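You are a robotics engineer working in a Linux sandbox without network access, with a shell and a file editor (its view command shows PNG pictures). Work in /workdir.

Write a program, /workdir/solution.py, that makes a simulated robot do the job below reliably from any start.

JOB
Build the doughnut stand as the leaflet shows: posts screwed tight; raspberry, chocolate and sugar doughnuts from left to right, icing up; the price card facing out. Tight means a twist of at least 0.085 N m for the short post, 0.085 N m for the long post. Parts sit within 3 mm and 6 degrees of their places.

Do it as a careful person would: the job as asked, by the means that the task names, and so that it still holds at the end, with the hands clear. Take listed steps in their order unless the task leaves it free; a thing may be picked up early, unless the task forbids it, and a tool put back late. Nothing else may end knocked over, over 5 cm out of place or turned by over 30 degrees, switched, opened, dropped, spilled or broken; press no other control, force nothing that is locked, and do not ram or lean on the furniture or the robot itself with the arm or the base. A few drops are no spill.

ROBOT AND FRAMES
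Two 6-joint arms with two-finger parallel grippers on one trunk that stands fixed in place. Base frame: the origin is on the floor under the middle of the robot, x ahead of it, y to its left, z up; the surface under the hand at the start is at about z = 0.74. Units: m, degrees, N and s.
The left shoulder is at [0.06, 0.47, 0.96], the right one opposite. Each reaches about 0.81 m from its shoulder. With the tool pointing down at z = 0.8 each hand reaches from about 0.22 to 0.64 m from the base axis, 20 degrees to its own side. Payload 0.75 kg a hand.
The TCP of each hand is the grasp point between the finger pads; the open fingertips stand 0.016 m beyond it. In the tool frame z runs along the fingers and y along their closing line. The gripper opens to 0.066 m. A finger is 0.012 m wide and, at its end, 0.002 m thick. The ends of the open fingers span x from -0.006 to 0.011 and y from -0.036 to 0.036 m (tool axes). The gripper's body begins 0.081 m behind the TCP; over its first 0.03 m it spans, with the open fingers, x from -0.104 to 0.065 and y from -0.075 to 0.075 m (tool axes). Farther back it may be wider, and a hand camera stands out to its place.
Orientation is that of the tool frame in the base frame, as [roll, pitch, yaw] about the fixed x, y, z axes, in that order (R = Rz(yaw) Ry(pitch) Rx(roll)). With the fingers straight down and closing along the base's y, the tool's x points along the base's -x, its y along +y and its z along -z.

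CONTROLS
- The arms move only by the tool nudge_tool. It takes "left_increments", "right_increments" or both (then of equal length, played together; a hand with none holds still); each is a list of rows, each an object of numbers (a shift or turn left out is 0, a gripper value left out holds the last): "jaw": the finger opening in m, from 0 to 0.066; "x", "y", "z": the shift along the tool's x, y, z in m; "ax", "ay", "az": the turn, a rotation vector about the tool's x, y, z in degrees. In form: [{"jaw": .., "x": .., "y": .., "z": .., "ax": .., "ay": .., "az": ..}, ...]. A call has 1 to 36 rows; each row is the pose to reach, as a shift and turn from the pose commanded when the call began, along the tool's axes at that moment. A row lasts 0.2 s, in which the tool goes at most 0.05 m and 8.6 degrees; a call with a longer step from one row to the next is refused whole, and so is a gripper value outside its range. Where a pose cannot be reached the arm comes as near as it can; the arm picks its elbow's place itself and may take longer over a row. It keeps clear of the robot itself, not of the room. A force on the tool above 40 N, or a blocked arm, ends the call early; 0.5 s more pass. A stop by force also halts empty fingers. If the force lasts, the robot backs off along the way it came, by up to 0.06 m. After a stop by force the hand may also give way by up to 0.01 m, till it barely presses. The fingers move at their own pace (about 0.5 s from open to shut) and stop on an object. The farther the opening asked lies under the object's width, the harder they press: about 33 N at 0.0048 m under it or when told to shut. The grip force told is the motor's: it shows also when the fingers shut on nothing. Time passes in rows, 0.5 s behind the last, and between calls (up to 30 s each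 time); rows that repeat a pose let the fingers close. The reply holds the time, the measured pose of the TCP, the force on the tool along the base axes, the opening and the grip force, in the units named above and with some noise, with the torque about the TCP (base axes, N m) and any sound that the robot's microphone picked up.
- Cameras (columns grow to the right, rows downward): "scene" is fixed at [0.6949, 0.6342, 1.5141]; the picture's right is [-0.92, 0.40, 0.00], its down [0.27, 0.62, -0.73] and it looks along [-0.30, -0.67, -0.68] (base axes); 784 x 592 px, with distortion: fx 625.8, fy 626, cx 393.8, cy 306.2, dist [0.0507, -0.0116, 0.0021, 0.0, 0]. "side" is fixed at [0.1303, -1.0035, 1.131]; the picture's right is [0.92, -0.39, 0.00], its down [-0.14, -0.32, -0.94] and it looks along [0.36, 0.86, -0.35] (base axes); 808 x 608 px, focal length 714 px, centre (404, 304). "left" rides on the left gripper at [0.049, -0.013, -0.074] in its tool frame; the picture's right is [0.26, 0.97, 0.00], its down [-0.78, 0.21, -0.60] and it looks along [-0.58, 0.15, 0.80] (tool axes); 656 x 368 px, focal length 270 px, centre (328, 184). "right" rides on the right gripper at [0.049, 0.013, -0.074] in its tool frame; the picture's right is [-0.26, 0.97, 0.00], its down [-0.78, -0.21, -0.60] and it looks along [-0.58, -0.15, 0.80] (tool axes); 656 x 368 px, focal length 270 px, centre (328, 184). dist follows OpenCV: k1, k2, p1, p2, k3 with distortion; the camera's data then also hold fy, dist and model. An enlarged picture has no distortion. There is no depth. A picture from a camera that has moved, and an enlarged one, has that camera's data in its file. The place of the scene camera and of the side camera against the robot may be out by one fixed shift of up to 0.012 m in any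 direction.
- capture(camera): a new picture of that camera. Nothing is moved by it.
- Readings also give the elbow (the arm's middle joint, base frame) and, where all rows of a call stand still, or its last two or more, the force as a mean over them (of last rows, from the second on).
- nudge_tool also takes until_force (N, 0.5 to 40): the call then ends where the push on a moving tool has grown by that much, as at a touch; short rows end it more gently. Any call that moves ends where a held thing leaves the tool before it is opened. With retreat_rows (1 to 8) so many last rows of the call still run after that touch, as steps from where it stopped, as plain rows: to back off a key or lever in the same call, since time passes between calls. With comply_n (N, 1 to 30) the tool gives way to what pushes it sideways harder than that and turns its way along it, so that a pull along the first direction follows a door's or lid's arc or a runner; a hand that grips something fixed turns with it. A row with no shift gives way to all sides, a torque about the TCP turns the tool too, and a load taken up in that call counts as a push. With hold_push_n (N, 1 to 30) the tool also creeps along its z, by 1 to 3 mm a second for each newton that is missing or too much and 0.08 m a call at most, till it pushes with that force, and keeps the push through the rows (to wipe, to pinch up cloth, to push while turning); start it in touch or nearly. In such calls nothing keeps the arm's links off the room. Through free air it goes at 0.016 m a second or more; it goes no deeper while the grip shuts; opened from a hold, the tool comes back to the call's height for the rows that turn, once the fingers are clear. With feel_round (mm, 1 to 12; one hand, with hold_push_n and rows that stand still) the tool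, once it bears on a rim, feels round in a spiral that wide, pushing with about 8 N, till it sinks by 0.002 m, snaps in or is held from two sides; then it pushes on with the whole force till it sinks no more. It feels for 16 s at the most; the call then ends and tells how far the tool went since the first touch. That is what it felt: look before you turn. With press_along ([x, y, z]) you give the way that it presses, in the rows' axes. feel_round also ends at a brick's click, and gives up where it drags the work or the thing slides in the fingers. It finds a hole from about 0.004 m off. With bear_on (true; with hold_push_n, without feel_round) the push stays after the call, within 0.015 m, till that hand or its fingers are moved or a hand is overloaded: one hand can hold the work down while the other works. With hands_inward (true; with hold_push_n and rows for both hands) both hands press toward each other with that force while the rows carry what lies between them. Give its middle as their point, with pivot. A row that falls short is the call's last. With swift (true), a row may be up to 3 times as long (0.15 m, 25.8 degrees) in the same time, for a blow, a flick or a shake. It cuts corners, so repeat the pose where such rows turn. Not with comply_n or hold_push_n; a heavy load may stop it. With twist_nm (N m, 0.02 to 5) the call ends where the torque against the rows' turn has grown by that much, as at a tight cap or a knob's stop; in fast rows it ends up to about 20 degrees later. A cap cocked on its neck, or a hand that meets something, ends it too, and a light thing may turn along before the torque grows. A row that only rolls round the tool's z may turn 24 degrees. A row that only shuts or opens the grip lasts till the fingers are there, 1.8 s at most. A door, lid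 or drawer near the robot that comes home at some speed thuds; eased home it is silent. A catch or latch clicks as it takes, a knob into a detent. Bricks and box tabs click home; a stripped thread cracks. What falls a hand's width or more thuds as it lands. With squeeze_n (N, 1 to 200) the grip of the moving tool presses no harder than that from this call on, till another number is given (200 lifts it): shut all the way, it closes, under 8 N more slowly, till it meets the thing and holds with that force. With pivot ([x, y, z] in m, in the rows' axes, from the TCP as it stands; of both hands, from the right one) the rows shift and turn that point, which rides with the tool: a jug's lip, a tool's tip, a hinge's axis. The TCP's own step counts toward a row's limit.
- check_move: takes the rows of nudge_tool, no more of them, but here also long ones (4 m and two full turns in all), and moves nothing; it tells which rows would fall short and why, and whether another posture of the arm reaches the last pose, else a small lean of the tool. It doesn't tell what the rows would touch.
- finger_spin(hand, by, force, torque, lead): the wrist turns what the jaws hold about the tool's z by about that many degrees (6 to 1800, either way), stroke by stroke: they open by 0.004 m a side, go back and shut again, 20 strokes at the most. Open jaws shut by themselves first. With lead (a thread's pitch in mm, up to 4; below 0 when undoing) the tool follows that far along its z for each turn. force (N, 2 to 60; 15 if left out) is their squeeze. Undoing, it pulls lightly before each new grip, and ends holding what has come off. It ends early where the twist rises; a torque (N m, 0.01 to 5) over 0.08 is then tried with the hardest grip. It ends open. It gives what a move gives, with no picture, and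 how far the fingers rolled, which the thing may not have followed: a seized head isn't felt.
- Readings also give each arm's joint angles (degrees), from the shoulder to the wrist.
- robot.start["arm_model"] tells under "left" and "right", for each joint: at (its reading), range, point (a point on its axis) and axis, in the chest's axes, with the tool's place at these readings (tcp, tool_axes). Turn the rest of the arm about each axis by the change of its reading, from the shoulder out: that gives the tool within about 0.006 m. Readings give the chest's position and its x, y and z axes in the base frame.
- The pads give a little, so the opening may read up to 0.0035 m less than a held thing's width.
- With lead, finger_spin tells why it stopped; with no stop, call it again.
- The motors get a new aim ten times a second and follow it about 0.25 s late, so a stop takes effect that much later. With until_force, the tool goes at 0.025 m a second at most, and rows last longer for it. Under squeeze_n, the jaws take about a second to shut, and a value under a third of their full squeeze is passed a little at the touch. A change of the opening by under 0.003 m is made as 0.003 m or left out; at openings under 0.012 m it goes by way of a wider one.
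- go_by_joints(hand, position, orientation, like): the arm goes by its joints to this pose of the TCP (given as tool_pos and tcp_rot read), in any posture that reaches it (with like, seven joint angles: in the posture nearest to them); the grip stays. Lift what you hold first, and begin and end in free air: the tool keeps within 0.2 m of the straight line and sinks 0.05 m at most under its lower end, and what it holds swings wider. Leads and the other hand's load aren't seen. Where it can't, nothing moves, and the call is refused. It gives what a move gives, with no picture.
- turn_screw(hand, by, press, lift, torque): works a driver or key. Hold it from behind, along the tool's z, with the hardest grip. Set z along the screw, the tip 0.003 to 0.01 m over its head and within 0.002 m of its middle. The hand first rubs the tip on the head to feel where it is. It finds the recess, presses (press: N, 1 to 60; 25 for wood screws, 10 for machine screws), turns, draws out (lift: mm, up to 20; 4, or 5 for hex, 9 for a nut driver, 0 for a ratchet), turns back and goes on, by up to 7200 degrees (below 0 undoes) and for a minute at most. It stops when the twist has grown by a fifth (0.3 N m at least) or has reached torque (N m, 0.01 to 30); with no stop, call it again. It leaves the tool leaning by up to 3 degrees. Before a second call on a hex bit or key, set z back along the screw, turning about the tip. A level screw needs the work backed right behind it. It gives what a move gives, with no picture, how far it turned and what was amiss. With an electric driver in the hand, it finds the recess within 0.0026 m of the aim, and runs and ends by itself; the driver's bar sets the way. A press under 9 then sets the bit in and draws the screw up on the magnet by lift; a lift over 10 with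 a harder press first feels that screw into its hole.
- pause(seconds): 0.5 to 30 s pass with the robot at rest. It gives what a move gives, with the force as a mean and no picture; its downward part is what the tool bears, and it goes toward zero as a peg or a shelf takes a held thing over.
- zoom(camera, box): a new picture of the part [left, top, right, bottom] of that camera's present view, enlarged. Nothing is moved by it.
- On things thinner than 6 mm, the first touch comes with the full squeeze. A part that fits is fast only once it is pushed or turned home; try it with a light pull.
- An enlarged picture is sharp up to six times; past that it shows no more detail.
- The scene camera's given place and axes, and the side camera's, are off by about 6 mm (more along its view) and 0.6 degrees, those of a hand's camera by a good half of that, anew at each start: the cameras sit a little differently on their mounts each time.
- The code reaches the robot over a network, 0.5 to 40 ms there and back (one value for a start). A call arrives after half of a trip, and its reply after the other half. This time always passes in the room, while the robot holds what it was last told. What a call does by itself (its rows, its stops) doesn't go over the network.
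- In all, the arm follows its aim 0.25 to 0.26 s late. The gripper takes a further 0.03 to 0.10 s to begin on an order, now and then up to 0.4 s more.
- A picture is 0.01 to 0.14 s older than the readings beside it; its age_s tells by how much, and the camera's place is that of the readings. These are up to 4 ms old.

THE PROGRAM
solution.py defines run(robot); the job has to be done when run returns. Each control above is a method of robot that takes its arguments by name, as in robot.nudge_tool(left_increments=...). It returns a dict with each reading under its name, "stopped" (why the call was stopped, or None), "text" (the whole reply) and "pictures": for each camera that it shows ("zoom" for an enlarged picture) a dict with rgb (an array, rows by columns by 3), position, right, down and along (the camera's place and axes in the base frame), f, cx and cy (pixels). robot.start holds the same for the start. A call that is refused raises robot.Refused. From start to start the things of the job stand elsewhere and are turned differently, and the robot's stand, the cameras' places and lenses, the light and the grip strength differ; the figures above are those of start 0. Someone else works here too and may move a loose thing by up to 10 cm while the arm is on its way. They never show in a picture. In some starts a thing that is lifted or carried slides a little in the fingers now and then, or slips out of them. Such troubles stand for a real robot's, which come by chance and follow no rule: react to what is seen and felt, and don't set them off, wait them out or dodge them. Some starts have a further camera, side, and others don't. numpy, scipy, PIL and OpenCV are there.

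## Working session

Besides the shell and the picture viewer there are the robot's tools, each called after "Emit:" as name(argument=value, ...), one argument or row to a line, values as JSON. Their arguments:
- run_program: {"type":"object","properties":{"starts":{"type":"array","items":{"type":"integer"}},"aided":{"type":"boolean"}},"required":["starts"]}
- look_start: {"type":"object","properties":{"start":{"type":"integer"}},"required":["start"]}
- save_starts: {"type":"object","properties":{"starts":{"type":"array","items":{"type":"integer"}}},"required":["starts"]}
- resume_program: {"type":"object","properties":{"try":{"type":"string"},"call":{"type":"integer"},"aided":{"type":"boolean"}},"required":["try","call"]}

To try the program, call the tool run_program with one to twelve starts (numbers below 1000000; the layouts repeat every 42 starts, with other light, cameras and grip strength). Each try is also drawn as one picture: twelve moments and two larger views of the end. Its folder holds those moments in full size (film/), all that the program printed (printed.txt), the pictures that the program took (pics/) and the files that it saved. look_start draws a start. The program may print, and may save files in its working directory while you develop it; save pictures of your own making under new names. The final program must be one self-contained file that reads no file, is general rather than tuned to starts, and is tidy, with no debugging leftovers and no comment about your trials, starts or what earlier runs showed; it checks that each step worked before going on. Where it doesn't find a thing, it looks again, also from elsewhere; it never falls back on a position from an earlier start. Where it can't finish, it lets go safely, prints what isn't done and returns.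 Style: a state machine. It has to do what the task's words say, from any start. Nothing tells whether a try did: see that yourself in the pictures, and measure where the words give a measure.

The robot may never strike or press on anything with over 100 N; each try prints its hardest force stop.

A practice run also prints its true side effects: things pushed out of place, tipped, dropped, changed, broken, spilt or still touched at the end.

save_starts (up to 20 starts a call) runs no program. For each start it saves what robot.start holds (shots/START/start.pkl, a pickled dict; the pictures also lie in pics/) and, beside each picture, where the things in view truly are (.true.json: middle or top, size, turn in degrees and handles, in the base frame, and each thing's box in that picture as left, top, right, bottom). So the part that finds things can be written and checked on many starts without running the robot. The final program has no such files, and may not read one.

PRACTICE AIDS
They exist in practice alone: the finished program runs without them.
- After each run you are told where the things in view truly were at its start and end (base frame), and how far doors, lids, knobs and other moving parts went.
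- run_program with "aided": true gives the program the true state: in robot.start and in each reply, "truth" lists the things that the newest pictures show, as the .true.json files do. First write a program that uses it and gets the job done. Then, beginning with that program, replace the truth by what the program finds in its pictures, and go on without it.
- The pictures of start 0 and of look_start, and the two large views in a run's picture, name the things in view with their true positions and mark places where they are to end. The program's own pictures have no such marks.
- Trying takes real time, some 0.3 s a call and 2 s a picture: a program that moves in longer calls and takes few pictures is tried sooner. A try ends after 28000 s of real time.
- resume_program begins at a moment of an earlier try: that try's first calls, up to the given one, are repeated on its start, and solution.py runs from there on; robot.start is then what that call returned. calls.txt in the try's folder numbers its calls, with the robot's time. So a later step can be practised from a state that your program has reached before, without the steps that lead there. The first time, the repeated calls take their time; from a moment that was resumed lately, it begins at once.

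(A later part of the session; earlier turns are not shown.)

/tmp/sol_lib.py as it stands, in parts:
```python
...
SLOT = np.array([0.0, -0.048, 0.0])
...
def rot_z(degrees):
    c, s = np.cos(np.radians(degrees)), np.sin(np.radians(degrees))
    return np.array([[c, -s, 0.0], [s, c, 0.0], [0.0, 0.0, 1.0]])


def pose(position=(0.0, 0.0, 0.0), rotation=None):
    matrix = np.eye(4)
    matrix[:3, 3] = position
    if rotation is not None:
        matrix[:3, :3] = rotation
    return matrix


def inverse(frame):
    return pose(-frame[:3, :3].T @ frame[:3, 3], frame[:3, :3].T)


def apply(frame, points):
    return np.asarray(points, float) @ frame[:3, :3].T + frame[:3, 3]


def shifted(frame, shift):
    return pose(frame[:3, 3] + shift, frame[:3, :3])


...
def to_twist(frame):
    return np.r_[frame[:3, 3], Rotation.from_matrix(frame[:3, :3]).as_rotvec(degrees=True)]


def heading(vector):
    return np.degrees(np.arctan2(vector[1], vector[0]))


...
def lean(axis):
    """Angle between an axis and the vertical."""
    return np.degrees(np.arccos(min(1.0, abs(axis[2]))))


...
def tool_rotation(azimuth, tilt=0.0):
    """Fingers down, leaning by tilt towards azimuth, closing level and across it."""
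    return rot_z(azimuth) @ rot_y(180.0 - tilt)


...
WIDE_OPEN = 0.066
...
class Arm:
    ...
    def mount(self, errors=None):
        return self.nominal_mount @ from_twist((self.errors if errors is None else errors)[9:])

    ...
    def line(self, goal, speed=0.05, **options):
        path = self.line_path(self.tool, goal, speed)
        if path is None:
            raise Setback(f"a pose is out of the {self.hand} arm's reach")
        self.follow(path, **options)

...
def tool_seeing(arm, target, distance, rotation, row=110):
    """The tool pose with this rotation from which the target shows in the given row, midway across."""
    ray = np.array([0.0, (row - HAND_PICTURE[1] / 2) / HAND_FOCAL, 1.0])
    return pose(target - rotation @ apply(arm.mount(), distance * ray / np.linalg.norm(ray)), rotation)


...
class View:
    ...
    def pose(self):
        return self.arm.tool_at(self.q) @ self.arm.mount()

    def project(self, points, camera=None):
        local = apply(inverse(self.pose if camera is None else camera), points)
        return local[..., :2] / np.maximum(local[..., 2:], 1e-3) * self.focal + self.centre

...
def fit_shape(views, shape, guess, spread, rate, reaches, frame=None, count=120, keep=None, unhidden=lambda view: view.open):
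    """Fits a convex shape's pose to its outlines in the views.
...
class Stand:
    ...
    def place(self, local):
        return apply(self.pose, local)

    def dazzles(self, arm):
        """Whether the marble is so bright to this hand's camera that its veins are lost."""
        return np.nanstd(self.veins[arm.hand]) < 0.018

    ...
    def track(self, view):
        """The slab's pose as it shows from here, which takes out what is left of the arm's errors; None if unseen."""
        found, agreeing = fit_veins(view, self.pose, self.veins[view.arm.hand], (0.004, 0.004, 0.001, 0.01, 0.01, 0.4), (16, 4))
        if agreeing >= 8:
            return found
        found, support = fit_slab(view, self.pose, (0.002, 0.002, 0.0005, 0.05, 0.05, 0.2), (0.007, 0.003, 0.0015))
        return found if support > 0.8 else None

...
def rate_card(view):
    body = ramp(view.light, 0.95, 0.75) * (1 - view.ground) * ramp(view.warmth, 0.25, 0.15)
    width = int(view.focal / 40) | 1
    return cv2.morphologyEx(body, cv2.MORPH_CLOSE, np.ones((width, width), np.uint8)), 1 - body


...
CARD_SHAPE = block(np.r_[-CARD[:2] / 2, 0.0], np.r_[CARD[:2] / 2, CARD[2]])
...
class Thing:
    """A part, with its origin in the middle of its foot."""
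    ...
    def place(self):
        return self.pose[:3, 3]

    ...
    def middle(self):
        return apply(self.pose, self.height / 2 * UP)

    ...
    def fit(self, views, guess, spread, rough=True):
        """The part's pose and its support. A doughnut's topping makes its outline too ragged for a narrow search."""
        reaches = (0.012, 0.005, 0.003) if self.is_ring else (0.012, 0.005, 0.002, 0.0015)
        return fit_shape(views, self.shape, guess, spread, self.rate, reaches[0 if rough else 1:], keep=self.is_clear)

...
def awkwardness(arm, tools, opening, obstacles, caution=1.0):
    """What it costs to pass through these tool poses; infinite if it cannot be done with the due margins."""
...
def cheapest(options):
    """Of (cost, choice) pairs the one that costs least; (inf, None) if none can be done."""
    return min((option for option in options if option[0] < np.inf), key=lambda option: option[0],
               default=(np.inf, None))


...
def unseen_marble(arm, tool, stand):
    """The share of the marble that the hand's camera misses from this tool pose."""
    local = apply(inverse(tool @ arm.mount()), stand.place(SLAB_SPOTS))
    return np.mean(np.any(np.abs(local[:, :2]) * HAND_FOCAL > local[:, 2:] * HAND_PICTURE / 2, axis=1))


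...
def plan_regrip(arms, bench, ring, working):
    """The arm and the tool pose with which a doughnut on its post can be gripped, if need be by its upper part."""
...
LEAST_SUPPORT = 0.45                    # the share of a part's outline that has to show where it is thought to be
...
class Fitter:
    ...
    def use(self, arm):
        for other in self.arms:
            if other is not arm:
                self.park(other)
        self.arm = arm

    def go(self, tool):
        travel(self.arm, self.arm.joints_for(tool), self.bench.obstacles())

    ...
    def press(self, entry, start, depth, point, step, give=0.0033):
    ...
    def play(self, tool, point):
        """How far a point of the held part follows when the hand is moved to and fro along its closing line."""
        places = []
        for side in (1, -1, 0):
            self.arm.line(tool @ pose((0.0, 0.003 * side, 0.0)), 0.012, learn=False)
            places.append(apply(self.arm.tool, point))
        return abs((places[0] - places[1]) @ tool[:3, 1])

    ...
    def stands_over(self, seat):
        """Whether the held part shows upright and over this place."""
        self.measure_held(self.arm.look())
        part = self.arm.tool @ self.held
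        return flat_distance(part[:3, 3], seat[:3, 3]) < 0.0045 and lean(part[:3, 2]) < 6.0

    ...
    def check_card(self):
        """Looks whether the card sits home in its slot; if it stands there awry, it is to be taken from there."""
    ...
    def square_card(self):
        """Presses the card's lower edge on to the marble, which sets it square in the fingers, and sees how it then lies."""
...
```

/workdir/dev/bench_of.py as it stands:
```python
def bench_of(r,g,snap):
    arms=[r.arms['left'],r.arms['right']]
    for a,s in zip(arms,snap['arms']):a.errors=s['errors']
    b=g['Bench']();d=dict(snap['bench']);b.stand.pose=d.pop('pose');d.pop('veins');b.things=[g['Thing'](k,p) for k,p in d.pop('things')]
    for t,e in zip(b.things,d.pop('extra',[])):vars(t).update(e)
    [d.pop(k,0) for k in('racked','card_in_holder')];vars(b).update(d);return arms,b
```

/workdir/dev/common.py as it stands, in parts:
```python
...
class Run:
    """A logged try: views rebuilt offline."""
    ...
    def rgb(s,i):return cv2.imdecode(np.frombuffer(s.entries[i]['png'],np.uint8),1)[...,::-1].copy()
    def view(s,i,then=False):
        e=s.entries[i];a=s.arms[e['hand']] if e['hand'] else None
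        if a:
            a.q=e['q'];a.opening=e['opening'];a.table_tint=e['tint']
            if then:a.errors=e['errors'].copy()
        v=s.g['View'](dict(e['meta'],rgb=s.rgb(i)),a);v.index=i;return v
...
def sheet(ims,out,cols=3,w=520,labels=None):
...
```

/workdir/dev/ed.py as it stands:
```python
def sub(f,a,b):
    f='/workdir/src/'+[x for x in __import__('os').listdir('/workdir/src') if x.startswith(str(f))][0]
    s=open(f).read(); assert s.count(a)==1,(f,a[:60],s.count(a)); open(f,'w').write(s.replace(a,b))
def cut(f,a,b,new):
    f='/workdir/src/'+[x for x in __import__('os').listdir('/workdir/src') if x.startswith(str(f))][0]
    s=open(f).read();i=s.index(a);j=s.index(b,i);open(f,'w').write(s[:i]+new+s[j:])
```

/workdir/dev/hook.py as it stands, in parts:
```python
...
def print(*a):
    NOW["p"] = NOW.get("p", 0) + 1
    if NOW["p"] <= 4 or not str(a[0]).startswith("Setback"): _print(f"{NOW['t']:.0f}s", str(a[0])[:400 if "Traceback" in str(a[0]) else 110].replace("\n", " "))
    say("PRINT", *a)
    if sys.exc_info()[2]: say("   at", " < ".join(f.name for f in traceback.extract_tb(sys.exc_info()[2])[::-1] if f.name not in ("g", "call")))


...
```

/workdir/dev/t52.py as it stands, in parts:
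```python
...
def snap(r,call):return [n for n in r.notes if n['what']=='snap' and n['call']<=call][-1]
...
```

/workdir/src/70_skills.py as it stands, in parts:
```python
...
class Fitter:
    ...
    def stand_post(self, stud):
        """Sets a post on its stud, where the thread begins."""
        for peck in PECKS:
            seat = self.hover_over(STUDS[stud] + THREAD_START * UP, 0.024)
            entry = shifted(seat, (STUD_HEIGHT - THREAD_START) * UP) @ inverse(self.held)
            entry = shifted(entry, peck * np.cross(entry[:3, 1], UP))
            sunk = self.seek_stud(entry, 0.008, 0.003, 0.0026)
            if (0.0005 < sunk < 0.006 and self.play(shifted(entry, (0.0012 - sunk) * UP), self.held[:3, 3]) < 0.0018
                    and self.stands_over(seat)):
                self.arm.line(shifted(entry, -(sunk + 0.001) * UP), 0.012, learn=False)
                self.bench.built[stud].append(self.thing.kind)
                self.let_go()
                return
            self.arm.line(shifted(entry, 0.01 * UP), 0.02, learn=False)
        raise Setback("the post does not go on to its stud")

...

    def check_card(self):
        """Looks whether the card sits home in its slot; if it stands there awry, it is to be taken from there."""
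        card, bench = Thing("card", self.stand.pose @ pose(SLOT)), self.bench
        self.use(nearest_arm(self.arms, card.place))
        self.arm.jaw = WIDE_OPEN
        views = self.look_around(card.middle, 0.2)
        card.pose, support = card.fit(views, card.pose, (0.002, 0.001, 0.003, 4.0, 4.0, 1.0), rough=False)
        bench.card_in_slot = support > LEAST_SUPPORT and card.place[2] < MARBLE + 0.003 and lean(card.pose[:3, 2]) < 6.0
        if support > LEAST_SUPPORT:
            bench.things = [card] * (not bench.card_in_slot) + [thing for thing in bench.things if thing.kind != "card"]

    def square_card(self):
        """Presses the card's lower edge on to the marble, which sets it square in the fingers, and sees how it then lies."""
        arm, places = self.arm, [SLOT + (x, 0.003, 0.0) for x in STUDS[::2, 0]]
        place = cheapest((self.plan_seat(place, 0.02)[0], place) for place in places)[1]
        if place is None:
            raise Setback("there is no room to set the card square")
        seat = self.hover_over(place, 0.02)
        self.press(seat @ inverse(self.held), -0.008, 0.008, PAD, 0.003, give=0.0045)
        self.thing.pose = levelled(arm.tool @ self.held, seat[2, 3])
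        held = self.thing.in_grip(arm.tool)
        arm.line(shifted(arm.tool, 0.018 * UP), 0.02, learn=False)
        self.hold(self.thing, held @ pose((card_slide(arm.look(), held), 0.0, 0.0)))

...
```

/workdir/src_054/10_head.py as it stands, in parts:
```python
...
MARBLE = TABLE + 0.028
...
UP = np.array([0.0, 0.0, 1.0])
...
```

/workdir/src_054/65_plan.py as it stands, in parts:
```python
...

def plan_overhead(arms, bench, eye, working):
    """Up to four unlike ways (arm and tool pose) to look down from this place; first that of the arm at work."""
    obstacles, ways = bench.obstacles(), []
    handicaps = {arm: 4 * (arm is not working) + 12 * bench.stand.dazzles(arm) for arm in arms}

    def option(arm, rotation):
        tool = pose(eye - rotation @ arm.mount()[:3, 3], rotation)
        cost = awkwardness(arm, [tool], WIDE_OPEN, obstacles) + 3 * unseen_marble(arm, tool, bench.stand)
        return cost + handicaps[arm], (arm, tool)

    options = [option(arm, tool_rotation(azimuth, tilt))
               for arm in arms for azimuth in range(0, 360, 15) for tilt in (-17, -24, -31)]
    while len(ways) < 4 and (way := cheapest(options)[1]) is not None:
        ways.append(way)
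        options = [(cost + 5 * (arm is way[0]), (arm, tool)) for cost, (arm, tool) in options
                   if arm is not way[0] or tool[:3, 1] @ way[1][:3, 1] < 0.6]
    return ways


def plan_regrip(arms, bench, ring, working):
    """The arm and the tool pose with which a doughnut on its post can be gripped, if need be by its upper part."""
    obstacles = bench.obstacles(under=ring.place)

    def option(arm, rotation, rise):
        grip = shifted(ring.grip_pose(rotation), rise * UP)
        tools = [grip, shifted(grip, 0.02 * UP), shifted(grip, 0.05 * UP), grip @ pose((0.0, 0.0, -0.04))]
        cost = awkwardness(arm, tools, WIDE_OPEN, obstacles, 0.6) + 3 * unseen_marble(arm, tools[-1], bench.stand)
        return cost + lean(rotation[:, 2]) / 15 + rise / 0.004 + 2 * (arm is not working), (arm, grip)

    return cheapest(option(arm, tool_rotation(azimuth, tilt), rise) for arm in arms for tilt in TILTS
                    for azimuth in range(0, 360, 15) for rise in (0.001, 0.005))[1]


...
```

```bash
cd /workdir; awk '$1+0>=1380 && $1+0<1620' runs/055_start93/trace.txt | grep -v 'veins' | cut -c1-200 | head -70; cat dev/t116.py
```

```text
1380s c904 v150 pick right sugar [ 668. -428.  740.] tilt 20 az -0
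1384s c906 v151    fit sugar  [ 2.  -1.7  0.  -0.  -0.   0. ] s0.87
1385s c908 v152    fit sugar  [-0.7 -0.   0.  -0.  -0.  -0. ] s0.99
1392s c913 v153    held sugar [-0.2  0.2  0.2] [ 0. -0.  0.] s0.86
1392s c913 v153    picked True 0.0522 1.0
1392s c913 v153 set_down [284. -72. 740.]
1400s c917 v153    press -1.6 of 0.0 [0.9 0.8]
1403s c919 v153 == call 919 DOUGHNUTS
1403s c919 v153 pick left sugar [284.9 -71.2 740. ] tilt 10 az -70
1416s c922 v154    fit sugar  [ 0.1  2.6  0.  -0.  -0.  -0. ] s1.00
1417s c924 v155    fit sugar  [-0.4  0.5  0.  -0.  -0.   0. ] s1.00
1425s c931 v156    held sugar [-0.4 -0.6  0.2] [-0.  0. -0.] s0.88
1425s c931 v156    picked True 0.0506 1.8
1425s c931 v156 thread_ring 2
1430s c933 v157    held sugar [-0.8  0.1  0.5] [-0.   0.1 -0. ] s0.82
1438s c940 v157 == call 940 CENTRE
1441s c942 v158    stack 2 3 sugar [-0.6  0.8] true [0.4 1. ]
1441s c942 v158 == call 942 CARD
1441s c942 v158 pick left card [440. 244. 752.] tilt 0 az 88
1454s c948 v161    fit card  [-2.2  4.4 -1.1  4.3 -0.2  2.4] s0.87
1456s c950 v162    fit card  [-0.  -3.5 -0.3 -4.7  0.1  0.1] s0.86
1462s c955 v163    picked True 0.0018 33.0
1462s c955 v163 insert_card
1479s c964 v164    press 0.8 of 8.0 [ 1.2 -0.8]
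1482s c968 v166    outlines s0.18 [ 0.  -0.6 -0.1  0.1]
1495s c981 v167    press 5.1 of 5.5 [0.4 0. ]
1500s c988 v167    press 8.8 of 9.0 [0.2 0.2]
1503s c991 v167    play 0.9
1506s c995 v167    press 10.7 of 12.0 [-0.2  0.6]
1508s c997 v167 == call 997 INSPECT
1508s c997 v167 find_base
1513s c999 v168    outlines s0.98 [ 0.1  0.1  1.  -0.1]
1516s c1001 v169    fit card  [-0.8 -2.8 -2.8 -3.2  5.5  0. ] s0.91
1516s c1001 v169 card in slot False
1516s c1001 v169 == call 1001 CARD
1516s c1001 v169    fit card  [0. 0. 0. 0. 0. 0.] s0.00
1516s c1001 v169 card in slot False
1516s c1001 v169 PRINT Setback in CARD: no card can be brought to the stand
1516s c1001 v169    at fetch < card < work
1521s c1004 v169 survey
1570s c1041 v187 find_base
1574s c1043 v188    outlines s0.90 [-2.9 -0.5  0.4 -0.4]
1574s c1043 v188 bench {'disc': 0, 'card': 1, 'raspberry': 0, 'chocolate': 0, 'sugar': 0, 'overturned doughnut': 0, 'short post': 0, 'long post': 0} base [425.6 103.8] 14
1574s c1043 v188 == call 1043 CARD
1581s c1044 v188    fit card  [0. 0. 0. 0. 0. 0.] s0.00
1581s c1044 v188 card in slot False
1581s c1044 v188 pick left card [440. 248. 752.] tilt 0 az 92
1592s c1050 v191    fit card  [0. 0. 0. 0. 0. 0.] s0.00
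1592s c1050 v191 PRINT Setback in CARD: the card is not where it was
1592s c1050 v191    at measure < pick < fetch < card < work
1596s c1053 v191 survey
from t52 import *
r=Run('054_start58',globals());arms,b=bench_of(r,globals(),snap(r,1011))
ims=[]
card=Thing('card',b.stand.pose@pose(SLOT))
vs=[r.view(i) for i in (155,156,157)]
f,s=card.fit(vs,card.pose,(0.002, 0.001, 0.005, 8.0, 4.0, 1.0));print(to_twist(inverse(card.pose)@f)*[1e3,1e3,1e3,1,1,1],s)
for v in vs:
    im=v.rgb.copy()
    for P,c in((card.pose,(0,255,0)),(f,(255,0,0))):
        for p in v.project(apply(P,CARD_SHAPE)):cv2.circle(im,tuple(int(x) for x in p),1,c,-1)
    m=v.project(card.middle[None])[0].astype(int);x0=max(m[0]-100,0);y0=max(m[1]-70,0)
    ims.append(im[y0:y0+140,x0:x0+200])
for v in vs:
    m=v.project(card.middle[None])[0].astype(int);x0=max(m[0]-100,0);y0=max(m[1]-70,0)
    ims.append(rate_card(v)[0][y0:y0+140,x0:x0+200])
sheet(ims,'a.png',3,500)
```

```bash
cd /workdir; cat src/35_room.py; cat dev/ed.py; cd dev; cat > t122.py <<'E'
from t52 import *
r=Run('055_start93',globals());arms,b=bench_of(r,globals(),snap(r,1001))
print([ (e['index'],e['hand']) for e in r.entries if e['tag']=='check_card'])
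ims=[]
card=Thing('card',b.stand.pose@pose(SLOT))
vs=[r.view(i) for i in (169,)]
f,s=card.fit(vs,card.pose,(0.002, 0.001, 0.003, 4.0, 4.0, 1.0),rough=False);print(to_twist(inverse(card.pose)@f)*[1e3,1e3,1e3,1,1,1],s)
for v in vs:
    im=v.rgb.copy();ims.append(v.rgb)
    for P,c in((card.pose,(0,255,0)),(f,(255,0,0))):
        for p in v.project(apply(P,CARD_SHAPE)):cv2.circle(im,tuple(int(x) for x in p),1,c,-1)
    m=v.project(card.middle[None])[0].astype(int);x0=max(m[0]-100,0);y0=max(m[1]-70,0)
    ims.append(im[y0:y0+140,x0:x0+200])
    ims.append(rate_card(v)[0][y0:y0+140,x0:x0+200])
sheet(ims,'a.png',3,620)
E
python3 t122.py
```

```text
# ---------------------------------------------------------------- keeping clear
def prism(centre, top, half=(0.0, 0.0), radius=0.0, yaw=0.0, slope=0.0):
    """An obstacle from the table up to top: a box grown by radius, leaning along its x by slope."""
    return np.array([centre[0], centre[1], top, half[0], half[1], radius,
                     np.cos(np.radians(yaw)), np.sin(np.radians(yaw)), slope])


def gaps_to(points, obstacles):
    """The least distance from points (..., n, 3) to each obstacle; below zero inside it."""
    x, y, top, half_x, half_y, radius, cos, sin, slope = np.array(obstacles, np.float32).T
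    points = points.astype(np.float32)
    dx, dy, z = points[..., 0:1] - x, points[..., 1:2] - y, points[..., 2:3]
    along = np.abs(dx * cos + dy * sin - slope * (z - TABLE)) - half_x
    across = np.abs(dy * cos - dx * sin) - half_y
    beside = np.hypot(np.maximum(along, 0), np.maximum(across, 0)) + np.minimum(np.maximum(along, across), 0) - radius
    gap = np.hypot(np.maximum(beside, 0), np.maximum(z - top, 0)) + np.minimum(np.maximum(beside, z - top), 0)
    return gap.min(axis=-2)


def clearance(points, obstacles):
    return gaps_to(points, obstacles).min(axis=-1) if len(obstacles) else np.full(points.shape[:-2], 1.0)


def prism_points(part, bottom, margin):
    """Points all round an upright obstacle, from this height up."""
    x, y, top, half_x, half_y, radius, cos, sin, _ = part
    corners = block((-half_x, -half_y, bottom), (half_x, half_y, top + margin))
    points = corners[:, None] + lathe([(radius + margin, 0.0)], 12)
    return apply(pose((x, y, 0.0), rot_z(heading((cos, sin)))), points.reshape(-1, 3))


GROUND = prism((0.5, 0.0), TRAY, (2.0, 2.0))
TRUNK = [prism((0.0, 0.0), 0.85, (0.18, 0.64))] + [prism(shoulder, 0.90, radius=0.115) for shoulder in SHOULDERS.values()]


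def moving_points(arm):
    points = hand_points(arm.opening)
    return points if arm.load is None else np.vstack([points, arm.load])


def raised(arm, tool, height):
    """Joints for this pose lifted to a height, drawn in towards the shoulder as far as that needs."""
    inward = np.r_[arm.shoulder[:2] - tool[:2, 3], 0.0] / flat_distance(arm.shoulder, tool[:3, 3])
    for pull in np.arange(0.0, 0.2, 0.01):
        q = arm.joints_for(shifted(tool, pull * inward + max(0.0, height - tool[2, 3]) * UP))
        if q is not None:
            return q
    return None


def route_clearance(arm, corners, obstacles):
    """By how much a route keeps more than its due distance, which is less near its two ends.

    An obstacle that the hand is inside of at one end is no excuse for coming too near any other.
    """
    points, route = moving_points(arm), [arm.q]
    for corner in corners:
        route += list(np.linspace(route[-1], corner, int(np.abs(corner - route[-1]).max() / 2.0) + 2)[1:])
    tools = [arm.tool_at(q) for q in route]
    gaps = np.array([gaps_to(apply(tool, points), obstacles) for tool in tools])
    places, due = np.array([tool[:3, 3] for tool in tools]), 0.025
    for end in (0, -1):
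        granted = np.minimum(gaps[end], gaps[end][gaps[end] > 0].min()) - 0.003
        due = np.minimum(due, granted + 0.2 * np.maximum(np.linalg.norm(places - places[end], axis=1, keepdims=True) - 0.04, 0))
    return np.min(gaps - due)


def travel(arm, goal, obstacles, speed=0.2):
    """Takes the arm to these joints by the lowest route that is clear."""
    if goal is None:
        raise Setback(f"a pose is out of the {arm.hand} arm's reach")
    obstacles, routes = list(obstacles) + [GROUND], []
    for height in (0.0, 0.82, 0.86, 0.90, 0.94, 0.98, 1.04, 1.10):
        corners = [raised(arm, arm.tool, height), raised(arm, arm.tool_at(goal), height), goal] if height else [goal]
        if any(corner is None for corner in corners):
            continue
        routes.append((route_clearance(arm, corners, obstacles), corners))
        if routes[-1][0] >= 0:
            break
    spare, corners = max(routes, key=lambda route: route[0])
    if spare < -0.015:
        raise Setback(f"the {arm.hand} arm has no clear route")
    arm.glide(corners, speed)


def tool_seeing(arm, target, distance, rotation, row=110):
    """The tool pose with this rotation from which the target shows in the given row, midway across."""
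    ray = np.array([0.0, (row - HAND_PICTURE[1] / 2) / HAND_FOCAL, 1.0])
    return pose(target - rotation @ apply(arm.mount(), distance * ray / np.linalg.norm(ray)), rotation)


def viewpoint(arm, target, distance, obstacles, turn=0.0, least_tilt=-10):
    """Joints from which the hand's camera looks at the target as steeply as it can; None if it cannot."""
    for tilt in range(least_tilt, 51, 10):
        tool = tool_seeing(arm, target, distance, tool_rotation(arm.bearing(target), tilt) @ rot_z(turn))
        q = arm.joints_for(tool)
        if q is not None and q[4] > 12 and clearance(apply(tool, moving_points(arm)), obstacles) > 0.02:
            return q
    return None


def sub(f,a,b):
    f='/workdir/src/'+[x for x in __import__('os').listdir('/workdir/src') if x.startswith(str(f))][0]
    s=open(f).read(); assert s.count(a)==1,(f,a[:60],s.count(a)); open(f,'w').write(s.replace(a,b))
def cut(f,a,b,new):
    f='/workdir/src/'+[x for x in __import__('os').listdir('/workdir/src') if x.startswith(str(f))][0]
    s=open(f).read();i=s.index(a);j=s.index(b,i);open(f,'w').write(s[:i]+new+s[j:])
[(169, 'left')]
[-0.83 -2.85 -2.76 -3.24  5.5   0.01] 0.9117647058823529
```

View /workdir/out/a.png

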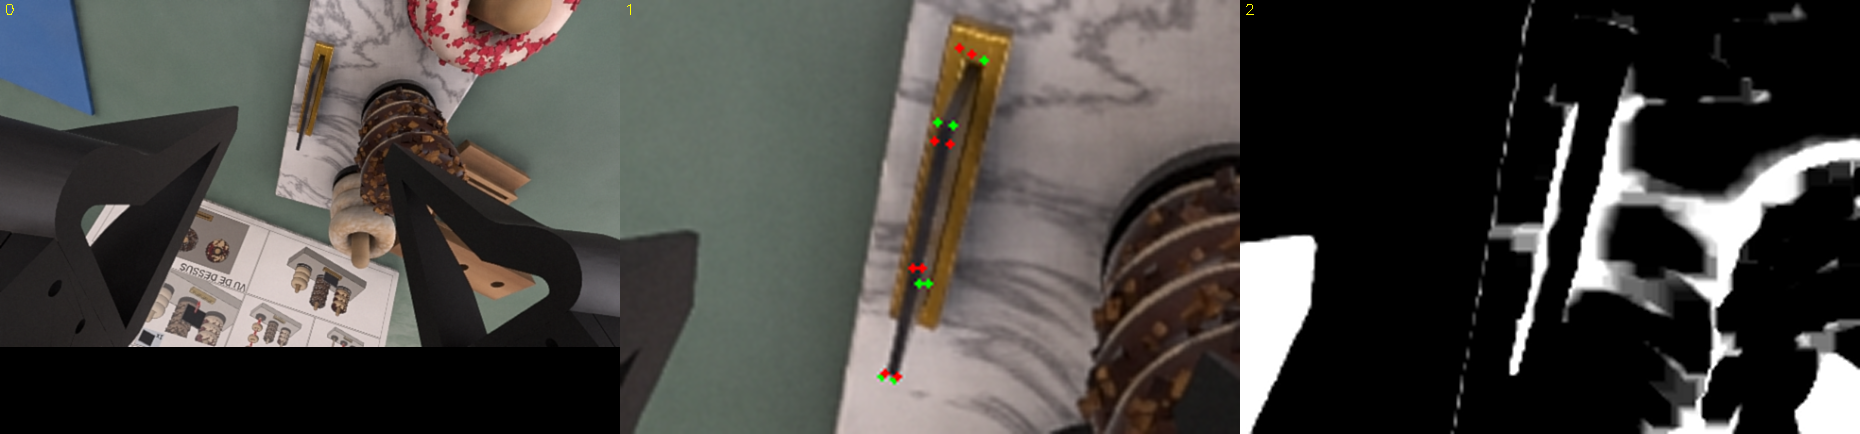

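```bash
cd /workdir; cat src/40_view.py | sed -n 1,201p; cat src/55_calib.py
```

```text
# ---------------------------------------------------------------- pictures
TABLE_TINT = np.array([-0.16, -0.08])   # log(red / green) and log(blue / green) of the table in white light


def picture_pose(picture):
    u, _, v = np.linalg.svd(np.array([picture["right"], picture["down"], picture["along"]], float).T)
    return pose(picture["position"], u @ v)


def ramp(values, zero, one):
    return np.clip((values - zero) / (one - zero), 0.0, 1.0)


class View:
    """A picture of a hand's camera, with that camera's pose and colour ratings for each pixel."""

    def __init__(self, picture, arm):
        self.rgb = np.asarray(picture["rgb"])
        self.focal = picture["f"]
        self.centre = np.array([picture["cx"], picture["cy"]]) - 0.5
        self.arm, self.q, self.opening = arm, arm.q.copy(), arm.opening
        self.smooth = cv2.GaussianBlur(self.rgb.astype(np.float32), (0, 0), 0.8)
        self.open = self.beside_fingers()
        self.red, self.blue, self.light = self.balance()

    @property
    def pose(self):
        return self.arm.tool_at(self.q) @ self.arm.mount()

    def project(self, points, camera=None):
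        local = apply(inverse(self.pose if camera is None else camera), points)
        return local[..., :2] / np.maximum(local[..., 2:], 1e-3) * self.focal + self.centre

    def sample(self, image, pixels):
        pixels = np.clip(pixels, -1e4, 1e4).astype(np.float32)
        return cv2.remap(image, pixels[..., 0], pixels[..., 1], cv2.INTER_LINEAR)

    def merit(self):
        """How well each pixel shows the table: near, steep and unhidden counts most."""
        rows, columns = np.indices(self.open.shape, np.float32)
        across, down = (columns - self.centre[0]) / self.focal, (rows - self.centre[1]) / self.focal
        x, y, z, height = self.pose[2]
        steep = np.maximum(-(x * across + y * down + z) / np.sqrt(across ** 2 + down ** 2 + 1), 0.01)
        return (self.open * ramp(steep, 0.35, 0.9) / ((height - TABLE) / steep + 0.1) ** 2).astype(np.float32)

    def beside(self, shapes, camera=None):
        """The pixels that none of these convex shapes covers."""
        mask = np.ones(self.rgb.shape[:2], np.uint8)
        for shape in shapes:
            cv2.fillConvexPoly(mask, cv2.convexHull(np.clip(self.project(shape, camera), -2e4, 2e4).astype(np.int32)), 0)
        return mask

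    def beside_fingers(self):
        mask = self.beside([finger_section(near, side, self.opening) + finger_section(far, side, self.opening)
                            for side in (-1, 1) for near, far in zip(FINGER, FINGER[1:])], self.arm.mount())
        margin = int(self.focal * (0.015 if self.arm.errors.any() else 0.06))
        return cv2.erode(mask, np.ones((2 * margin + 1,) * 2, np.uint8)).astype(np.float32)

    def balance(self):
        """The pixels' red and blue tint and their lightness, without the colour cast that the table shows.

        What is overexposed stays white.
        """
        logs = np.log(self.smooth + 4.0)
        tint = np.stack([logs[..., 0] - logs[..., 1], logs[..., 2] - logs[..., 1]], -1)
        greenish = ((tint.sum(-1) < -0.13) & (np.abs(tint[..., 0] - tint[..., 1] + 0.05) < 0.33) & (tint[..., 0] < 0.04)
                    & (self.smooth[..., 1] > 60) & (self.open > 0))
        known = self.arm.table_tint
        if greenish.mean() > (0.25 if known is not None else 0.02):
            known = np.r_[np.median(tint[greenish], axis=0), np.median(self.smooth[..., 1][greenish])]
        elif known is None:
            known = np.r_[TABLE_TINT, 130.0]
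        self.arm.table_tint = known
        cast = np.insert(known[:2] - TABLE_TINT, 1, 0.0).astype(np.float32)
        red, green, blue = np.moveaxis(np.minimum(logs - cast, np.log(np.float32(259)) - cast.max()), -1, 0)
        return red - green, blue - green, self.smooth[..., 1] / np.float32(known[2])

    # ---- ratings from 0 to 1 for each pixel
    @property
    def warmth(self):
        return self.red - self.blue

    @property
    def table(self):
        warmth = self.warmth
        return (ramp(self.red + self.blue, -0.09, -0.15) * ramp(warmth, 0.14, 0.08) * ramp(warmth, -0.38, -0.30)
                * ramp(self.light, 0.25, 0.35))

    @property
    def tray(self):
        return ramp(self.warmth, -0.33, -0.43) * ramp(self.light, 0.15, 0.25)

    @property
    def ground(self):
        return np.maximum(self.table, self.tray)

    @property
    def white(self):
        return (ramp(np.abs(self.red + self.blue), 0.14, 0.09) * ramp(np.abs(self.warmth), 0.2, 0.13)
                * ramp(self.light, 0.6, 0.8))

    @property
    def plain(self):
        return np.maximum(self.ground, self.white)

    @property
    def warm(self):
        return ramp(self.warmth, 0.10, 0.18) * ramp(self.red, -0.04, 0.01)

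    @property
    def brass(self):
        return ramp(self.blue, -0.65, -0.85) * ramp(self.red + 0.4 * self.blue, 0.05, -0.05)

    @property
    def dark(self):
        return ramp(self.light, 0.72, 0.55) * (1 - self.ground) * ramp(self.warmth, 0.25, 0.15)

    @property
    def crimson(self):
        return (ramp(self.red, 0.2, 0.4) * ramp(self.blue + 0.15 * self.red, -0.12, 0.0)
                * ramp(self.red + np.log(self.light + 0.01), -0.3, 0.0))


def outline(view, camera, shape, count):
    """Points on the outline of a convex shape, their pixels and the outward normals there."""
    pixels = view.project(shape, camera)
    hull = cv2.convexHull(pixels.astype(np.float32), returnPoints=False)[:, 0]
    after = np.roll(hull, -1)
    edges = pixels[after] - pixels[hull]
    lengths = np.linalg.norm(edges, axis=1) + 1e-9
    ends = np.cumsum(lengths)
    stations = (np.arange(count) + 0.5) / count * ends[-1]
    index = np.searchsorted(ends, stations)
    part = (1 - (ends[index] - stations) / lengths[index])[:, None]
    points = shape[hull[index]] * (1 - part) + shape[after[index]] * part
    normals = edges[index][:, ::-1] * (1, -1) / lengths[index, None]
    placed = view.project(points, camera)
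    outward = np.sign(np.sum(normals * (placed - pixels[hull].mean(0)), axis=1))
    return points, placed, normals * outward[:, None]


def find_edges(view, pixels, normals, reach, inside, outside):
    """Seeks along each normal the step from inside to outside; gives its pixel and whether it is there."""
    band = int(np.clip(view.focal / 45, 6, 14))
    steps = np.arange(-reach - band - 2, reach + band + 2.1, 0.5)
    lines = pixels[:, None] + steps[None, :, None] * normals[:, None]
    within = ndimage.uniform_filter1d(view.sample(inside, lines), band, axis=1)
    without = ndimage.uniform_filter1d(view.sample(outside, lines), band, axis=1)
    shift = band // 2 + 2
    score = np.roll(within, shift, axis=1) * np.roll(without, -shift, axis=1)
    slope = np.linalg.norm(np.gradient(view.sample(view.smooth, lines), axis=1), axis=2)
    slope *= view.sample(view.open, lines) > 0.99
    rating = ramp(score, 0.3, 0.7) * slope * (np.abs(steps) <= reach) * (1 - 0.3 * np.abs(steps) / reach)
    best = np.clip(rating.argmax(1), 1, len(steps) - 2)
    each = np.arange(len(pixels))
    before, peak, after = (slope[each, best + k] for k in (-1, 0, 1))
    fine = np.clip(0.5 * (before - after) / np.minimum(before - 2 * peak + after, -1e-3), -1, 1)
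    return pixels + (steps[best] + 0.5 * fine)[:, None] * normals, rating[each, best] > 1.0


def fit_shape(views, shape, guess, spread, rate, reaches, frame=None, count=120, keep=None, unhidden=lambda view: view.open):
    """Fits a convex shape's pose to its outlines in the views.

    spread: how far the pose may leave the guess, along and about its own axes (m, degrees).
    rate: gives a view's ratings of the inside and the outside. reaches: search widths (m), wide to narrow.
    frame: gives a view's camera pose in the frame of the fit; the base frame if left out.
    keep, unhidden: tell which points of the shape, and which pixels of a view, are to be used.
    Returns the pose and the share of the outline in view that agrees with it.
    """
    spread, state, support = np.asarray(spread, float), np.zeros(6), 0.0
    sights = [(view, view.pose if frame is None else frame(view), unhidden(view), rate(view)) for view in views]
    for reach in reaches:
        placed, found, in_view = guess @ from_twist(state * spread), [], 0
        for view, camera, usable, (inside, outside) in sights:
            points, pixels, normals = outline(view, inverse(placed) @ camera, shape, count)
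            pixel_size = np.linalg.norm(apply(placed, points.mean(0)) - camera[:3, 3]) / view.focal
            hits, good = find_edges(view, pixels, normals, np.clip(reach / pixel_size, 2, 150), inside, outside)
            wanted = view.sample(usable, pixels[None])[0] > 0.99
            if keep is not None:
                wanted &= keep(points)
            good &= wanted
            in_view += wanted.sum()
            found.append((view, camera, points[good], hits[good], normals[good] * pixel_size))
        if sum(len(entry[2]) for entry in found) < 10:
            return guess, 0.0
        noise = max(reach / 6, 0.0003)

        def misses(x):
            moved = guess @ from_twist(x * spread)
            return np.concatenate([np.sum((view.project(apply(moved, points), camera) - hits) * scale, axis=1)
                                   for view, camera, points, hits, scale in found])

        def residuals(x):
            scaled = misses(x) / noise
            return np.r_[np.sign(scaled) * np.sqrt(np.log1p(scaled ** 2)), x]

        state = least_squares(residuals, state, method="lm", diff_step=None, max_nfev=120).x
        support = np.sum(np.abs(misses(state)) < max(reach / 2, 0.0008)) / max(in_view, count / 3)
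    return guess @ from_twist(state * spread), support


def calibration_poses(arm, stand, obstacles, count):
    """Views of the slab that tell most about the arm's errors, in a short order."""
    random, points, choices = np.random.default_rng(0), hand_points(WIDE_OPEN), []
    bearing, corners = heading(stand[:3, 3] - arm.shoulder), apply(stand, SLAB_SHAPE)
    for _ in range(6000):
        rotation = (tool_rotation(bearing + random.uniform(-70, 70), random.uniform(-15, 50))
                    @ rot_z(random.uniform(-160, 160)))
        tool = tool_seeing(arm, stand[:3, 3], random.uniform(0.21, 0.36), rotation, random.uniform(70, 130))
        camera = tool @ arm.mount()
        q = arm.joints_for(tool)
        if q is None or q[4] < 20 or q[2] < 30:
            continue
        sight = camera[:3, 3] - stand[:3, 3]
        local = apply(inverse(camera), corners)
        if (lean(sight / np.linalg.norm(sight)) < 50 and np.min(local[:, 1] / local[:, 2]) > -0.80
                and clearance(apply(tool, points), obstacles) > 0.03):
            choices.append(q)
        if len(choices) == 200:
            break
    slopes = []
    for q in choices:
        back = inverse(arm.tool_at(q) @ arm.mount()) @ stand
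        moves = [inverse(stand) @ arm.tool_at(q, errors) @ arm.mount(errors) @ back
                 for errors in arm.errors + 0.1 * np.diag(ERROR_SPREAD)]
        own = np.array([to_twist(move) for move in moves]).T / 0.1
        slopes.append(np.hstack([own, np.diag((0.01, 0.01, 0, 0, 0, 2.0))[:, [0, 1, 5]]]) / SIGHTING_NOISE[:, None])
    known, chosen = np.eye(18), []
    while len(chosen) < min(count, len(choices)):
        gains = [np.linalg.slogdet(known + slope.T @ slope)[1] * (k not in chosen) for k, slope in enumerate(slopes)]
        chosen.append(int(np.argmax(gains)))
        known += slopes[chosen[-1]].T @ slopes[chosen[-1]]
    left, order = [choices[k] for k in chosen], [arm.q]
    while left:
        order.append(left.pop(int(np.argmin([np.abs(q - order[-1]).max() for q in left]))))
    return order[1:]


class Stand:
    """The marble base: where it is, how its veins look to each hand, and the sightings that calibrate the arms."""

    def __init__(self):
        self.pose, self.veins, self.sightings, self.tips = None, {}, [], {}

    def place(self, local):
        return apply(self.pose, local)

    def dazzles(self, arm):
        """Whether the marble is so bright to this hand's camera that its veins are lost."""
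        return np.nanstd(self.veins[arm.hand]) < 0.018

    def locate(self, view, guess):
        """The slab's pose as this view shows it, or None."""
        spread = (0.03, 0.03, 0.001, 0.2, 0.2, 8.0) if view.arm in self.tips else (0.03, 0.03, 0.02, 5.0, 5.0, 8.0)
        for attempt in range(2):
            start = spot_slab(Atlas([view]))[0] if attempt else guess
            if start is None:
                return None
            found, support = fit_slab(view, start, spread, (0.035, 0.015, 0.006, 0.003, 0.002))
            if view.arm in self.tips and support > 0.4 and (fine := self.sharpen(view, found, (8, 3))) is not found:
                return fine
            if support > 0.75 and abs(wrap(heading(found[:, 0]) - heading(guess[:, 0]))) < 30:
                return found
        return None

    def sharpen(self, view, rough, reaches):
        """The slab's pose by its veins, if enough of them show; else the rough one."""
        found, agreeing = fit_veins(view, rough, self.veins[view.arm.hand], (0.01, 0.01, 0.01, 3.0, 3.0, 3.0), reaches)
        return found if agreeing >= 25 else rough

    def track(self, view):
        """The slab's pose as it shows from here, which takes out what is left of the arm's errors; None if unseen."""
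        found, agreeing = fit_veins(view, self.pose, self.veins[view.arm.hand], (0.004, 0.004, 0.001, 0.01, 0.01, 0.4), (16, 4))
        if agreeing >= 8:
            return found
        found, support = fit_slab(view, self.pose, (0.002, 0.002, 0.0005, 0.05, 0.05, 0.2), (0.007, 0.003, 0.0015))
        return found if support > 0.8 else None

    def learn_veins(self, views, slabs):
        """Merges the views into one picture of the veins; returns the slab's pose in each, now placed by that."""
        for _ in range(2):
            images = [vein_image(view, inverse(slab) @ view.pose) for view, slab in zip(views, slabs)]
            weight = sum(weight for _, weight in images)
            veins = sum(image for image, _ in images) / np.maximum(weight, 1)
            self.veins[views[0].arm.hand] = np.where(weight > 0, veins, np.nan).astype(np.float32)
            slabs = [self.sharpen(view, slab, (5,)) for view, slab in zip(views, slabs)]
        return slabs

    def calibrate_on(self, views, guess):
        """Fits the arms and the slab's pose anew, with these views of it that one more hand has taken."""
        seen = [(view, slab) for view in views if (slab := self.locate(view, guess)) is not None]
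        if len(seen) < 0.6 * len(views):
            raise Setback("the base does not show where it was expected")
        views, slabs = zip(*seen)
        slabs, arms = self.learn_veins(views, slabs), [*self.tips, views[0].arm]
        self.sightings += [(view.arm, view.q, inverse(slab) @ view.pose) for view, slab in zip(views, slabs)]
        guess = calibrate(arms, self.sightings, guess, self.tips.values())     # tells where to seek the fingertips
        self.tips[arms[-1]] = (views[0], fingertip_edges(views))
        self.pose = calibrate(arms, self.sightings, guess, self.tips.values())
```

```bash
cd /workdir/dev; cp -r ../src ../src_055; cat > e.py <<'E'
from ed import *
cut(65,'def plan_overhead(','def plan_regrip(','''def plan_looks(bench, looks, working):
    """Of (handicap, arm, tool pose) looks at the stand up to four unlike ones, the best first: arm and tool pose."""
    obstacles, ways = bench.obstacles(), []
    options = [(handicap + awkwardness(arm, [tool], WIDE_OPEN, obstacles) + 3 * unseen_marble(arm, tool, bench.stand)
                + 4 * (arm is not working) + 12 * bench.stand.dazzles(arm), (arm, tool)) for handicap, arm, tool in looks]
    while len(ways) < 4 and (way := cheapest(options)[1]) is not None:
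        ways.append(way)
        options = [(cost + 5 * (arm is way[0]), (arm, tool)) for cost, (arm, tool) in options
                   if arm is not way[0] or tool[:3, 1] @ way[1][:3, 1] < 0.6]
    return ways


def plan_overhead(arms, bench, eye, working):
    """Ways to look down from this place."""
    rotations = [tool_rotation(azimuth, tilt) for azimuth in range(0, 360, 15) for tilt in (-17, -24, -31)]
    return plan_looks(bench, [(0.0, arm, pose(eye - rotation @ arm.mount()[:3, 3], rotation))
                              for arm in arms for rotation in rotations], working)


def plan_facing(arms, bench, card, working):
    """Ways to see a face of the card in its slot: its front or, steeply over the stacks, its back."""
    def look(arm, rotation):
        tool = tool_seeing(arm, card.middle, 0.2, rotation)
        behind = apply(inverse(card.pose) @ tool, arm.mount()[:3, 3])[1] / 0.2
        return min(30 * max(behind + 0.5, 0.0), 6 + 30 * abs(behind - 0.35)), arm, tool

    return plan_looks(bench, [look(arm, tool_rotation(azimuth, tilt) @ rot_z(turn)) for arm in arms for turn in (-50, 0, 50)
                              for azimuth in range(0, 360, 20) for tilt in (0, 15, 30, 45)], working)


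''')
cut(70,'    def check_card(','    def square_card(','''    def check_card(self):
        """Looks whether the card sits home in its slot; if it stands there awry, it is to be taken from there."""
        card, bench, cameras = Thing("card", self.stand.pose @ pose(SLOT)), self.bench, {}
        bench.card_in_slot = True
        for arm, tool in plan_facing(self.arms, bench, card, self.arm)[:3]:
            self.use(arm)
            arm.jaw = WIDE_OPEN
            self.go(tool)
            view = arm.look()
            base = self.stand.track(view)
            cameras[view] = inverse(self.stand.pose if base is None else base) @ view.pose
            seen, support = fit_shape(list(cameras), CARD_SHAPE, pose(SLOT), (0.002, 0.001, 0.003, 4.0, 4.0, 1.0), rate_card,
                                      (0.005, 0.002, 0.0015), cameras.get, keep=card.is_clear)
            if support > 0.7 and seen[2, 3] < SLOT[2] + 0.002 and lean(seen[:3, 2]) < 4.0:
                break
        card.pose = self.stand.pose @ seen
        bench.card_in_slot = support > LEAST_SUPPORT and card.place[2] < MARBLE + 0.003 and lean(card.pose[:3, 2]) < 6.0
        if support > LEAST_SUPPORT:
            bench.things = [card] * (not bench.card_in_slot) + [thing for thing in bench.things if thing.kind != "card"]

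''')
sub(70,'''            if (0.0005 < sunk < 0.006 and self.play(shifted(entry, (0.0012 - sunk) * UP), self.held[:3, 3]) < 0.0018
                    and self.stands_over(seat)):
                self.arm.line(shifted(entry, -(sunk + 0.001) * UP), 0.012, learn=False)
''','''            if (0.0005 < sunk < 0.006 and self.play(shifted(entry, (0.0012 - sunk) * UP), self.held[:3, 3]) < 0.0018
                    and self.press(entry, sunk + 0.001, sunk + 0.001, self.held[:3, 3], 0.0015) > sunk - 0.002
                    and self.stands_over(seat)):
''')
E
python3 e.py; grep -n "SLOT =" ../src/*.py; grep -n "^SLOT\|SLOT," ../src/50_stand.py ../src/10_head.py; cat > t123.py <<'E'
from t52 import *
import time
for d in sorted(glob.glob('/workdir/runs/049*')+glob.glob('/workdir/runs/05[45]*')):
    try:
        r=Run(d,globals());arms,b=bench_of(r,globals(),snap(r,1e9))
    except Exception as e:print(d,e);continue
    if not all(b.twists):continue
    b.stand.dazzles=lambda arm:False
    b.card_in_slot=True;card=Thing('card',b.stand.pose@pose(SLOT));t0=time.time()
    ways=plan_facing(arms,b,card,arms[0])
    print(d[-11:],(b.stand.pose[:2,3]*1e3).round(),round(heading(b.stand.pose[:3,0])),[(a.hand[0],(apply(inverse(card.pose)@t,a.mount()[:3,3])/.2).round(2).tolist()) for a,t in ways[:3]],round(time.time()-t0,1))
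E
python3 t123.py
```

```text
../src/10_head.py:18:SLOT = np.array([0.0, -0.048, 0.0])
../src/10_head.py:18:SLOT = np.array([0.0, -0.048, 0.0])
049_start42 [398. -54.] -64 [('l', [-0.49, -0.6, 0.75]), ('r', [0.25, -0.52, 0.93]), ('l', [-0.04, -0.84, 0.66])] 0.2
049_start45 [341.  55.] -20 [('l', [-0.21, -0.55, 0.92]), ('r', [-0.19, -0.55, 0.92]), ('r', [0.53, -0.57, 0.75])] 0.2
049_start46 [401. 118.] -7 [('l', [-0.15, -0.57, 0.92]), ('r', [-0.39, -0.67, 0.75]), ('l', [-0.75, -0.49, 0.56])] 0.1
049_start48 [428. 144.] -100 [('l', [-0.21, -0.55, 0.92]), ('r', [0.45, -0.51, 0.85]), ('l', [0.75, -0.49, 0.56])] 0.1
049_start49 [384.  68.] 2 [('l', [-0.47, -0.5, 0.84]), ('r', [-0.49, -0.61, 0.74]), ('r', [0.1, -0.56, 0.94])] 0.2
049_start53 [416.  94.] 14 [('r', [-0.56, -0.51, 0.77]), ('l', [-0.56, -0.39, 0.84]), ('r', [-0.37, -0.58, 0.84])] 0.1
049_start56 [446. 164.] -100 [('l', [-0.21, -0.55, 0.92]), ('r', [0.45, -0.52, 0.84]), ('l', [0.74, -0.49, 0.57])] 0.1
049_start57 [383.  18.] 138 [('l', [0.22, -0.54, 0.93]), ('l', [-0.27, -0.5, 0.94]), ('r', [-0.46, 0.33, 0.94])] 0.1
054_start42 [366.   7.] -57 [('l', [-0.24, -0.54, 0.92]), ('r', [0.27, -0.72, 0.75]), ('l', [0.18, -0.66, 0.84])] 0.2
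054_start44 [411.  94.] 60 [('r', [-0.42, -0.62, 0.77]), ('l', [0.09, -0.35, 1.05]), ('l', [0.09, 0.35, 1.05])] 0.1
054_start47 [358.  61.] -88 [('l', [-0.38, -0.57, 0.85]), ('r', [0.28, -0.51, 0.93]), ('l', [-0.24, -0.71, 0.78])] 0.2
054_start54 [356.  33.] 91 [('l', [0.51, -0.56, 0.77]), ('r', [-0.53, -0.53, 0.77]), ('l', [0.74, -0.39, 0.67])] 0.2
054_start55 [346.  96.] -70 [('l', [-0.21, -0.53, 0.94]), ('r', [0.29, -0.52, 0.92]), ('l', [0.01, -0.51, 0.97])] 0.2
054_start58 [402.  60.] -137 [('l', [-0.05, -0.58, 0.92]), ('r', [0.43, -0.54, 0.84]), ('l', [0.39, -0.56, 0.84])] 0.2
054_start59 [381.  26.] -88 [('l', [-0.32, -0.5, 0.92]), ('r', [0.29, -0.51, 0.92]), ('l', [0.28, -0.53, 0.92])] 0.2
054_start72 [381.  38.] -127 [('l', [-0.13, -0.58, 0.92]), ('r', [0.39, -0.67, 0.74]), ('l', [0.55, -0.55, 0.74])] 0.2
055_start55 [363.  56.] -78 [('l', [-0.47, -0.5, 0.84]), ('r', [0.51, -0.58, 0.74]), ('l', [-0.35, -0.67, 0.77])] 0.2
055_start85 [453. 141.] 24 [('l', [-0.48, -0.48, 0.84]), ('r', [-0.46, -0.59, 0.77]), ('r', [-0.51, -0.66, 0.67])] 0.1
055_start87 [341.  48.] -12 [('l', [-0.6, -0.5, 0.74]), ('r', [-0.26, -0.53, 0.92]), ('r', [0.24, -0.51, 0.94])] 0.2
055_start88 [400. 115.] -8 [('l', [-0.32, -0.49, 0.92]), ('r', [-0.31, -0.5, 0.92]), ('r', [0.18, -0.54, 0.94])] 0.1
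055_start91 [384.  67.] 2 [('l', [-0.46, -0.5, 0.85]), ('r', [-0.48, -0.61, 0.75]), ('r', [0.1, -0.56, 0.94])] 0.2
055_start93 [426. 103.] 14 [('l', [-0.21, -0.46, 0.98]), ('r', [-0.56, -0.5, 0.77]), ('r', [-0.38, -0.57, 0.84])] 0.1
055_start94 [411.  98.] 34 [('r', [-0.56, -0.5, 0.78]), ('l', [-0.35, -0.36, 0.98]), ('r', [-0.38, -0.74, 0.67])] 0.1
```

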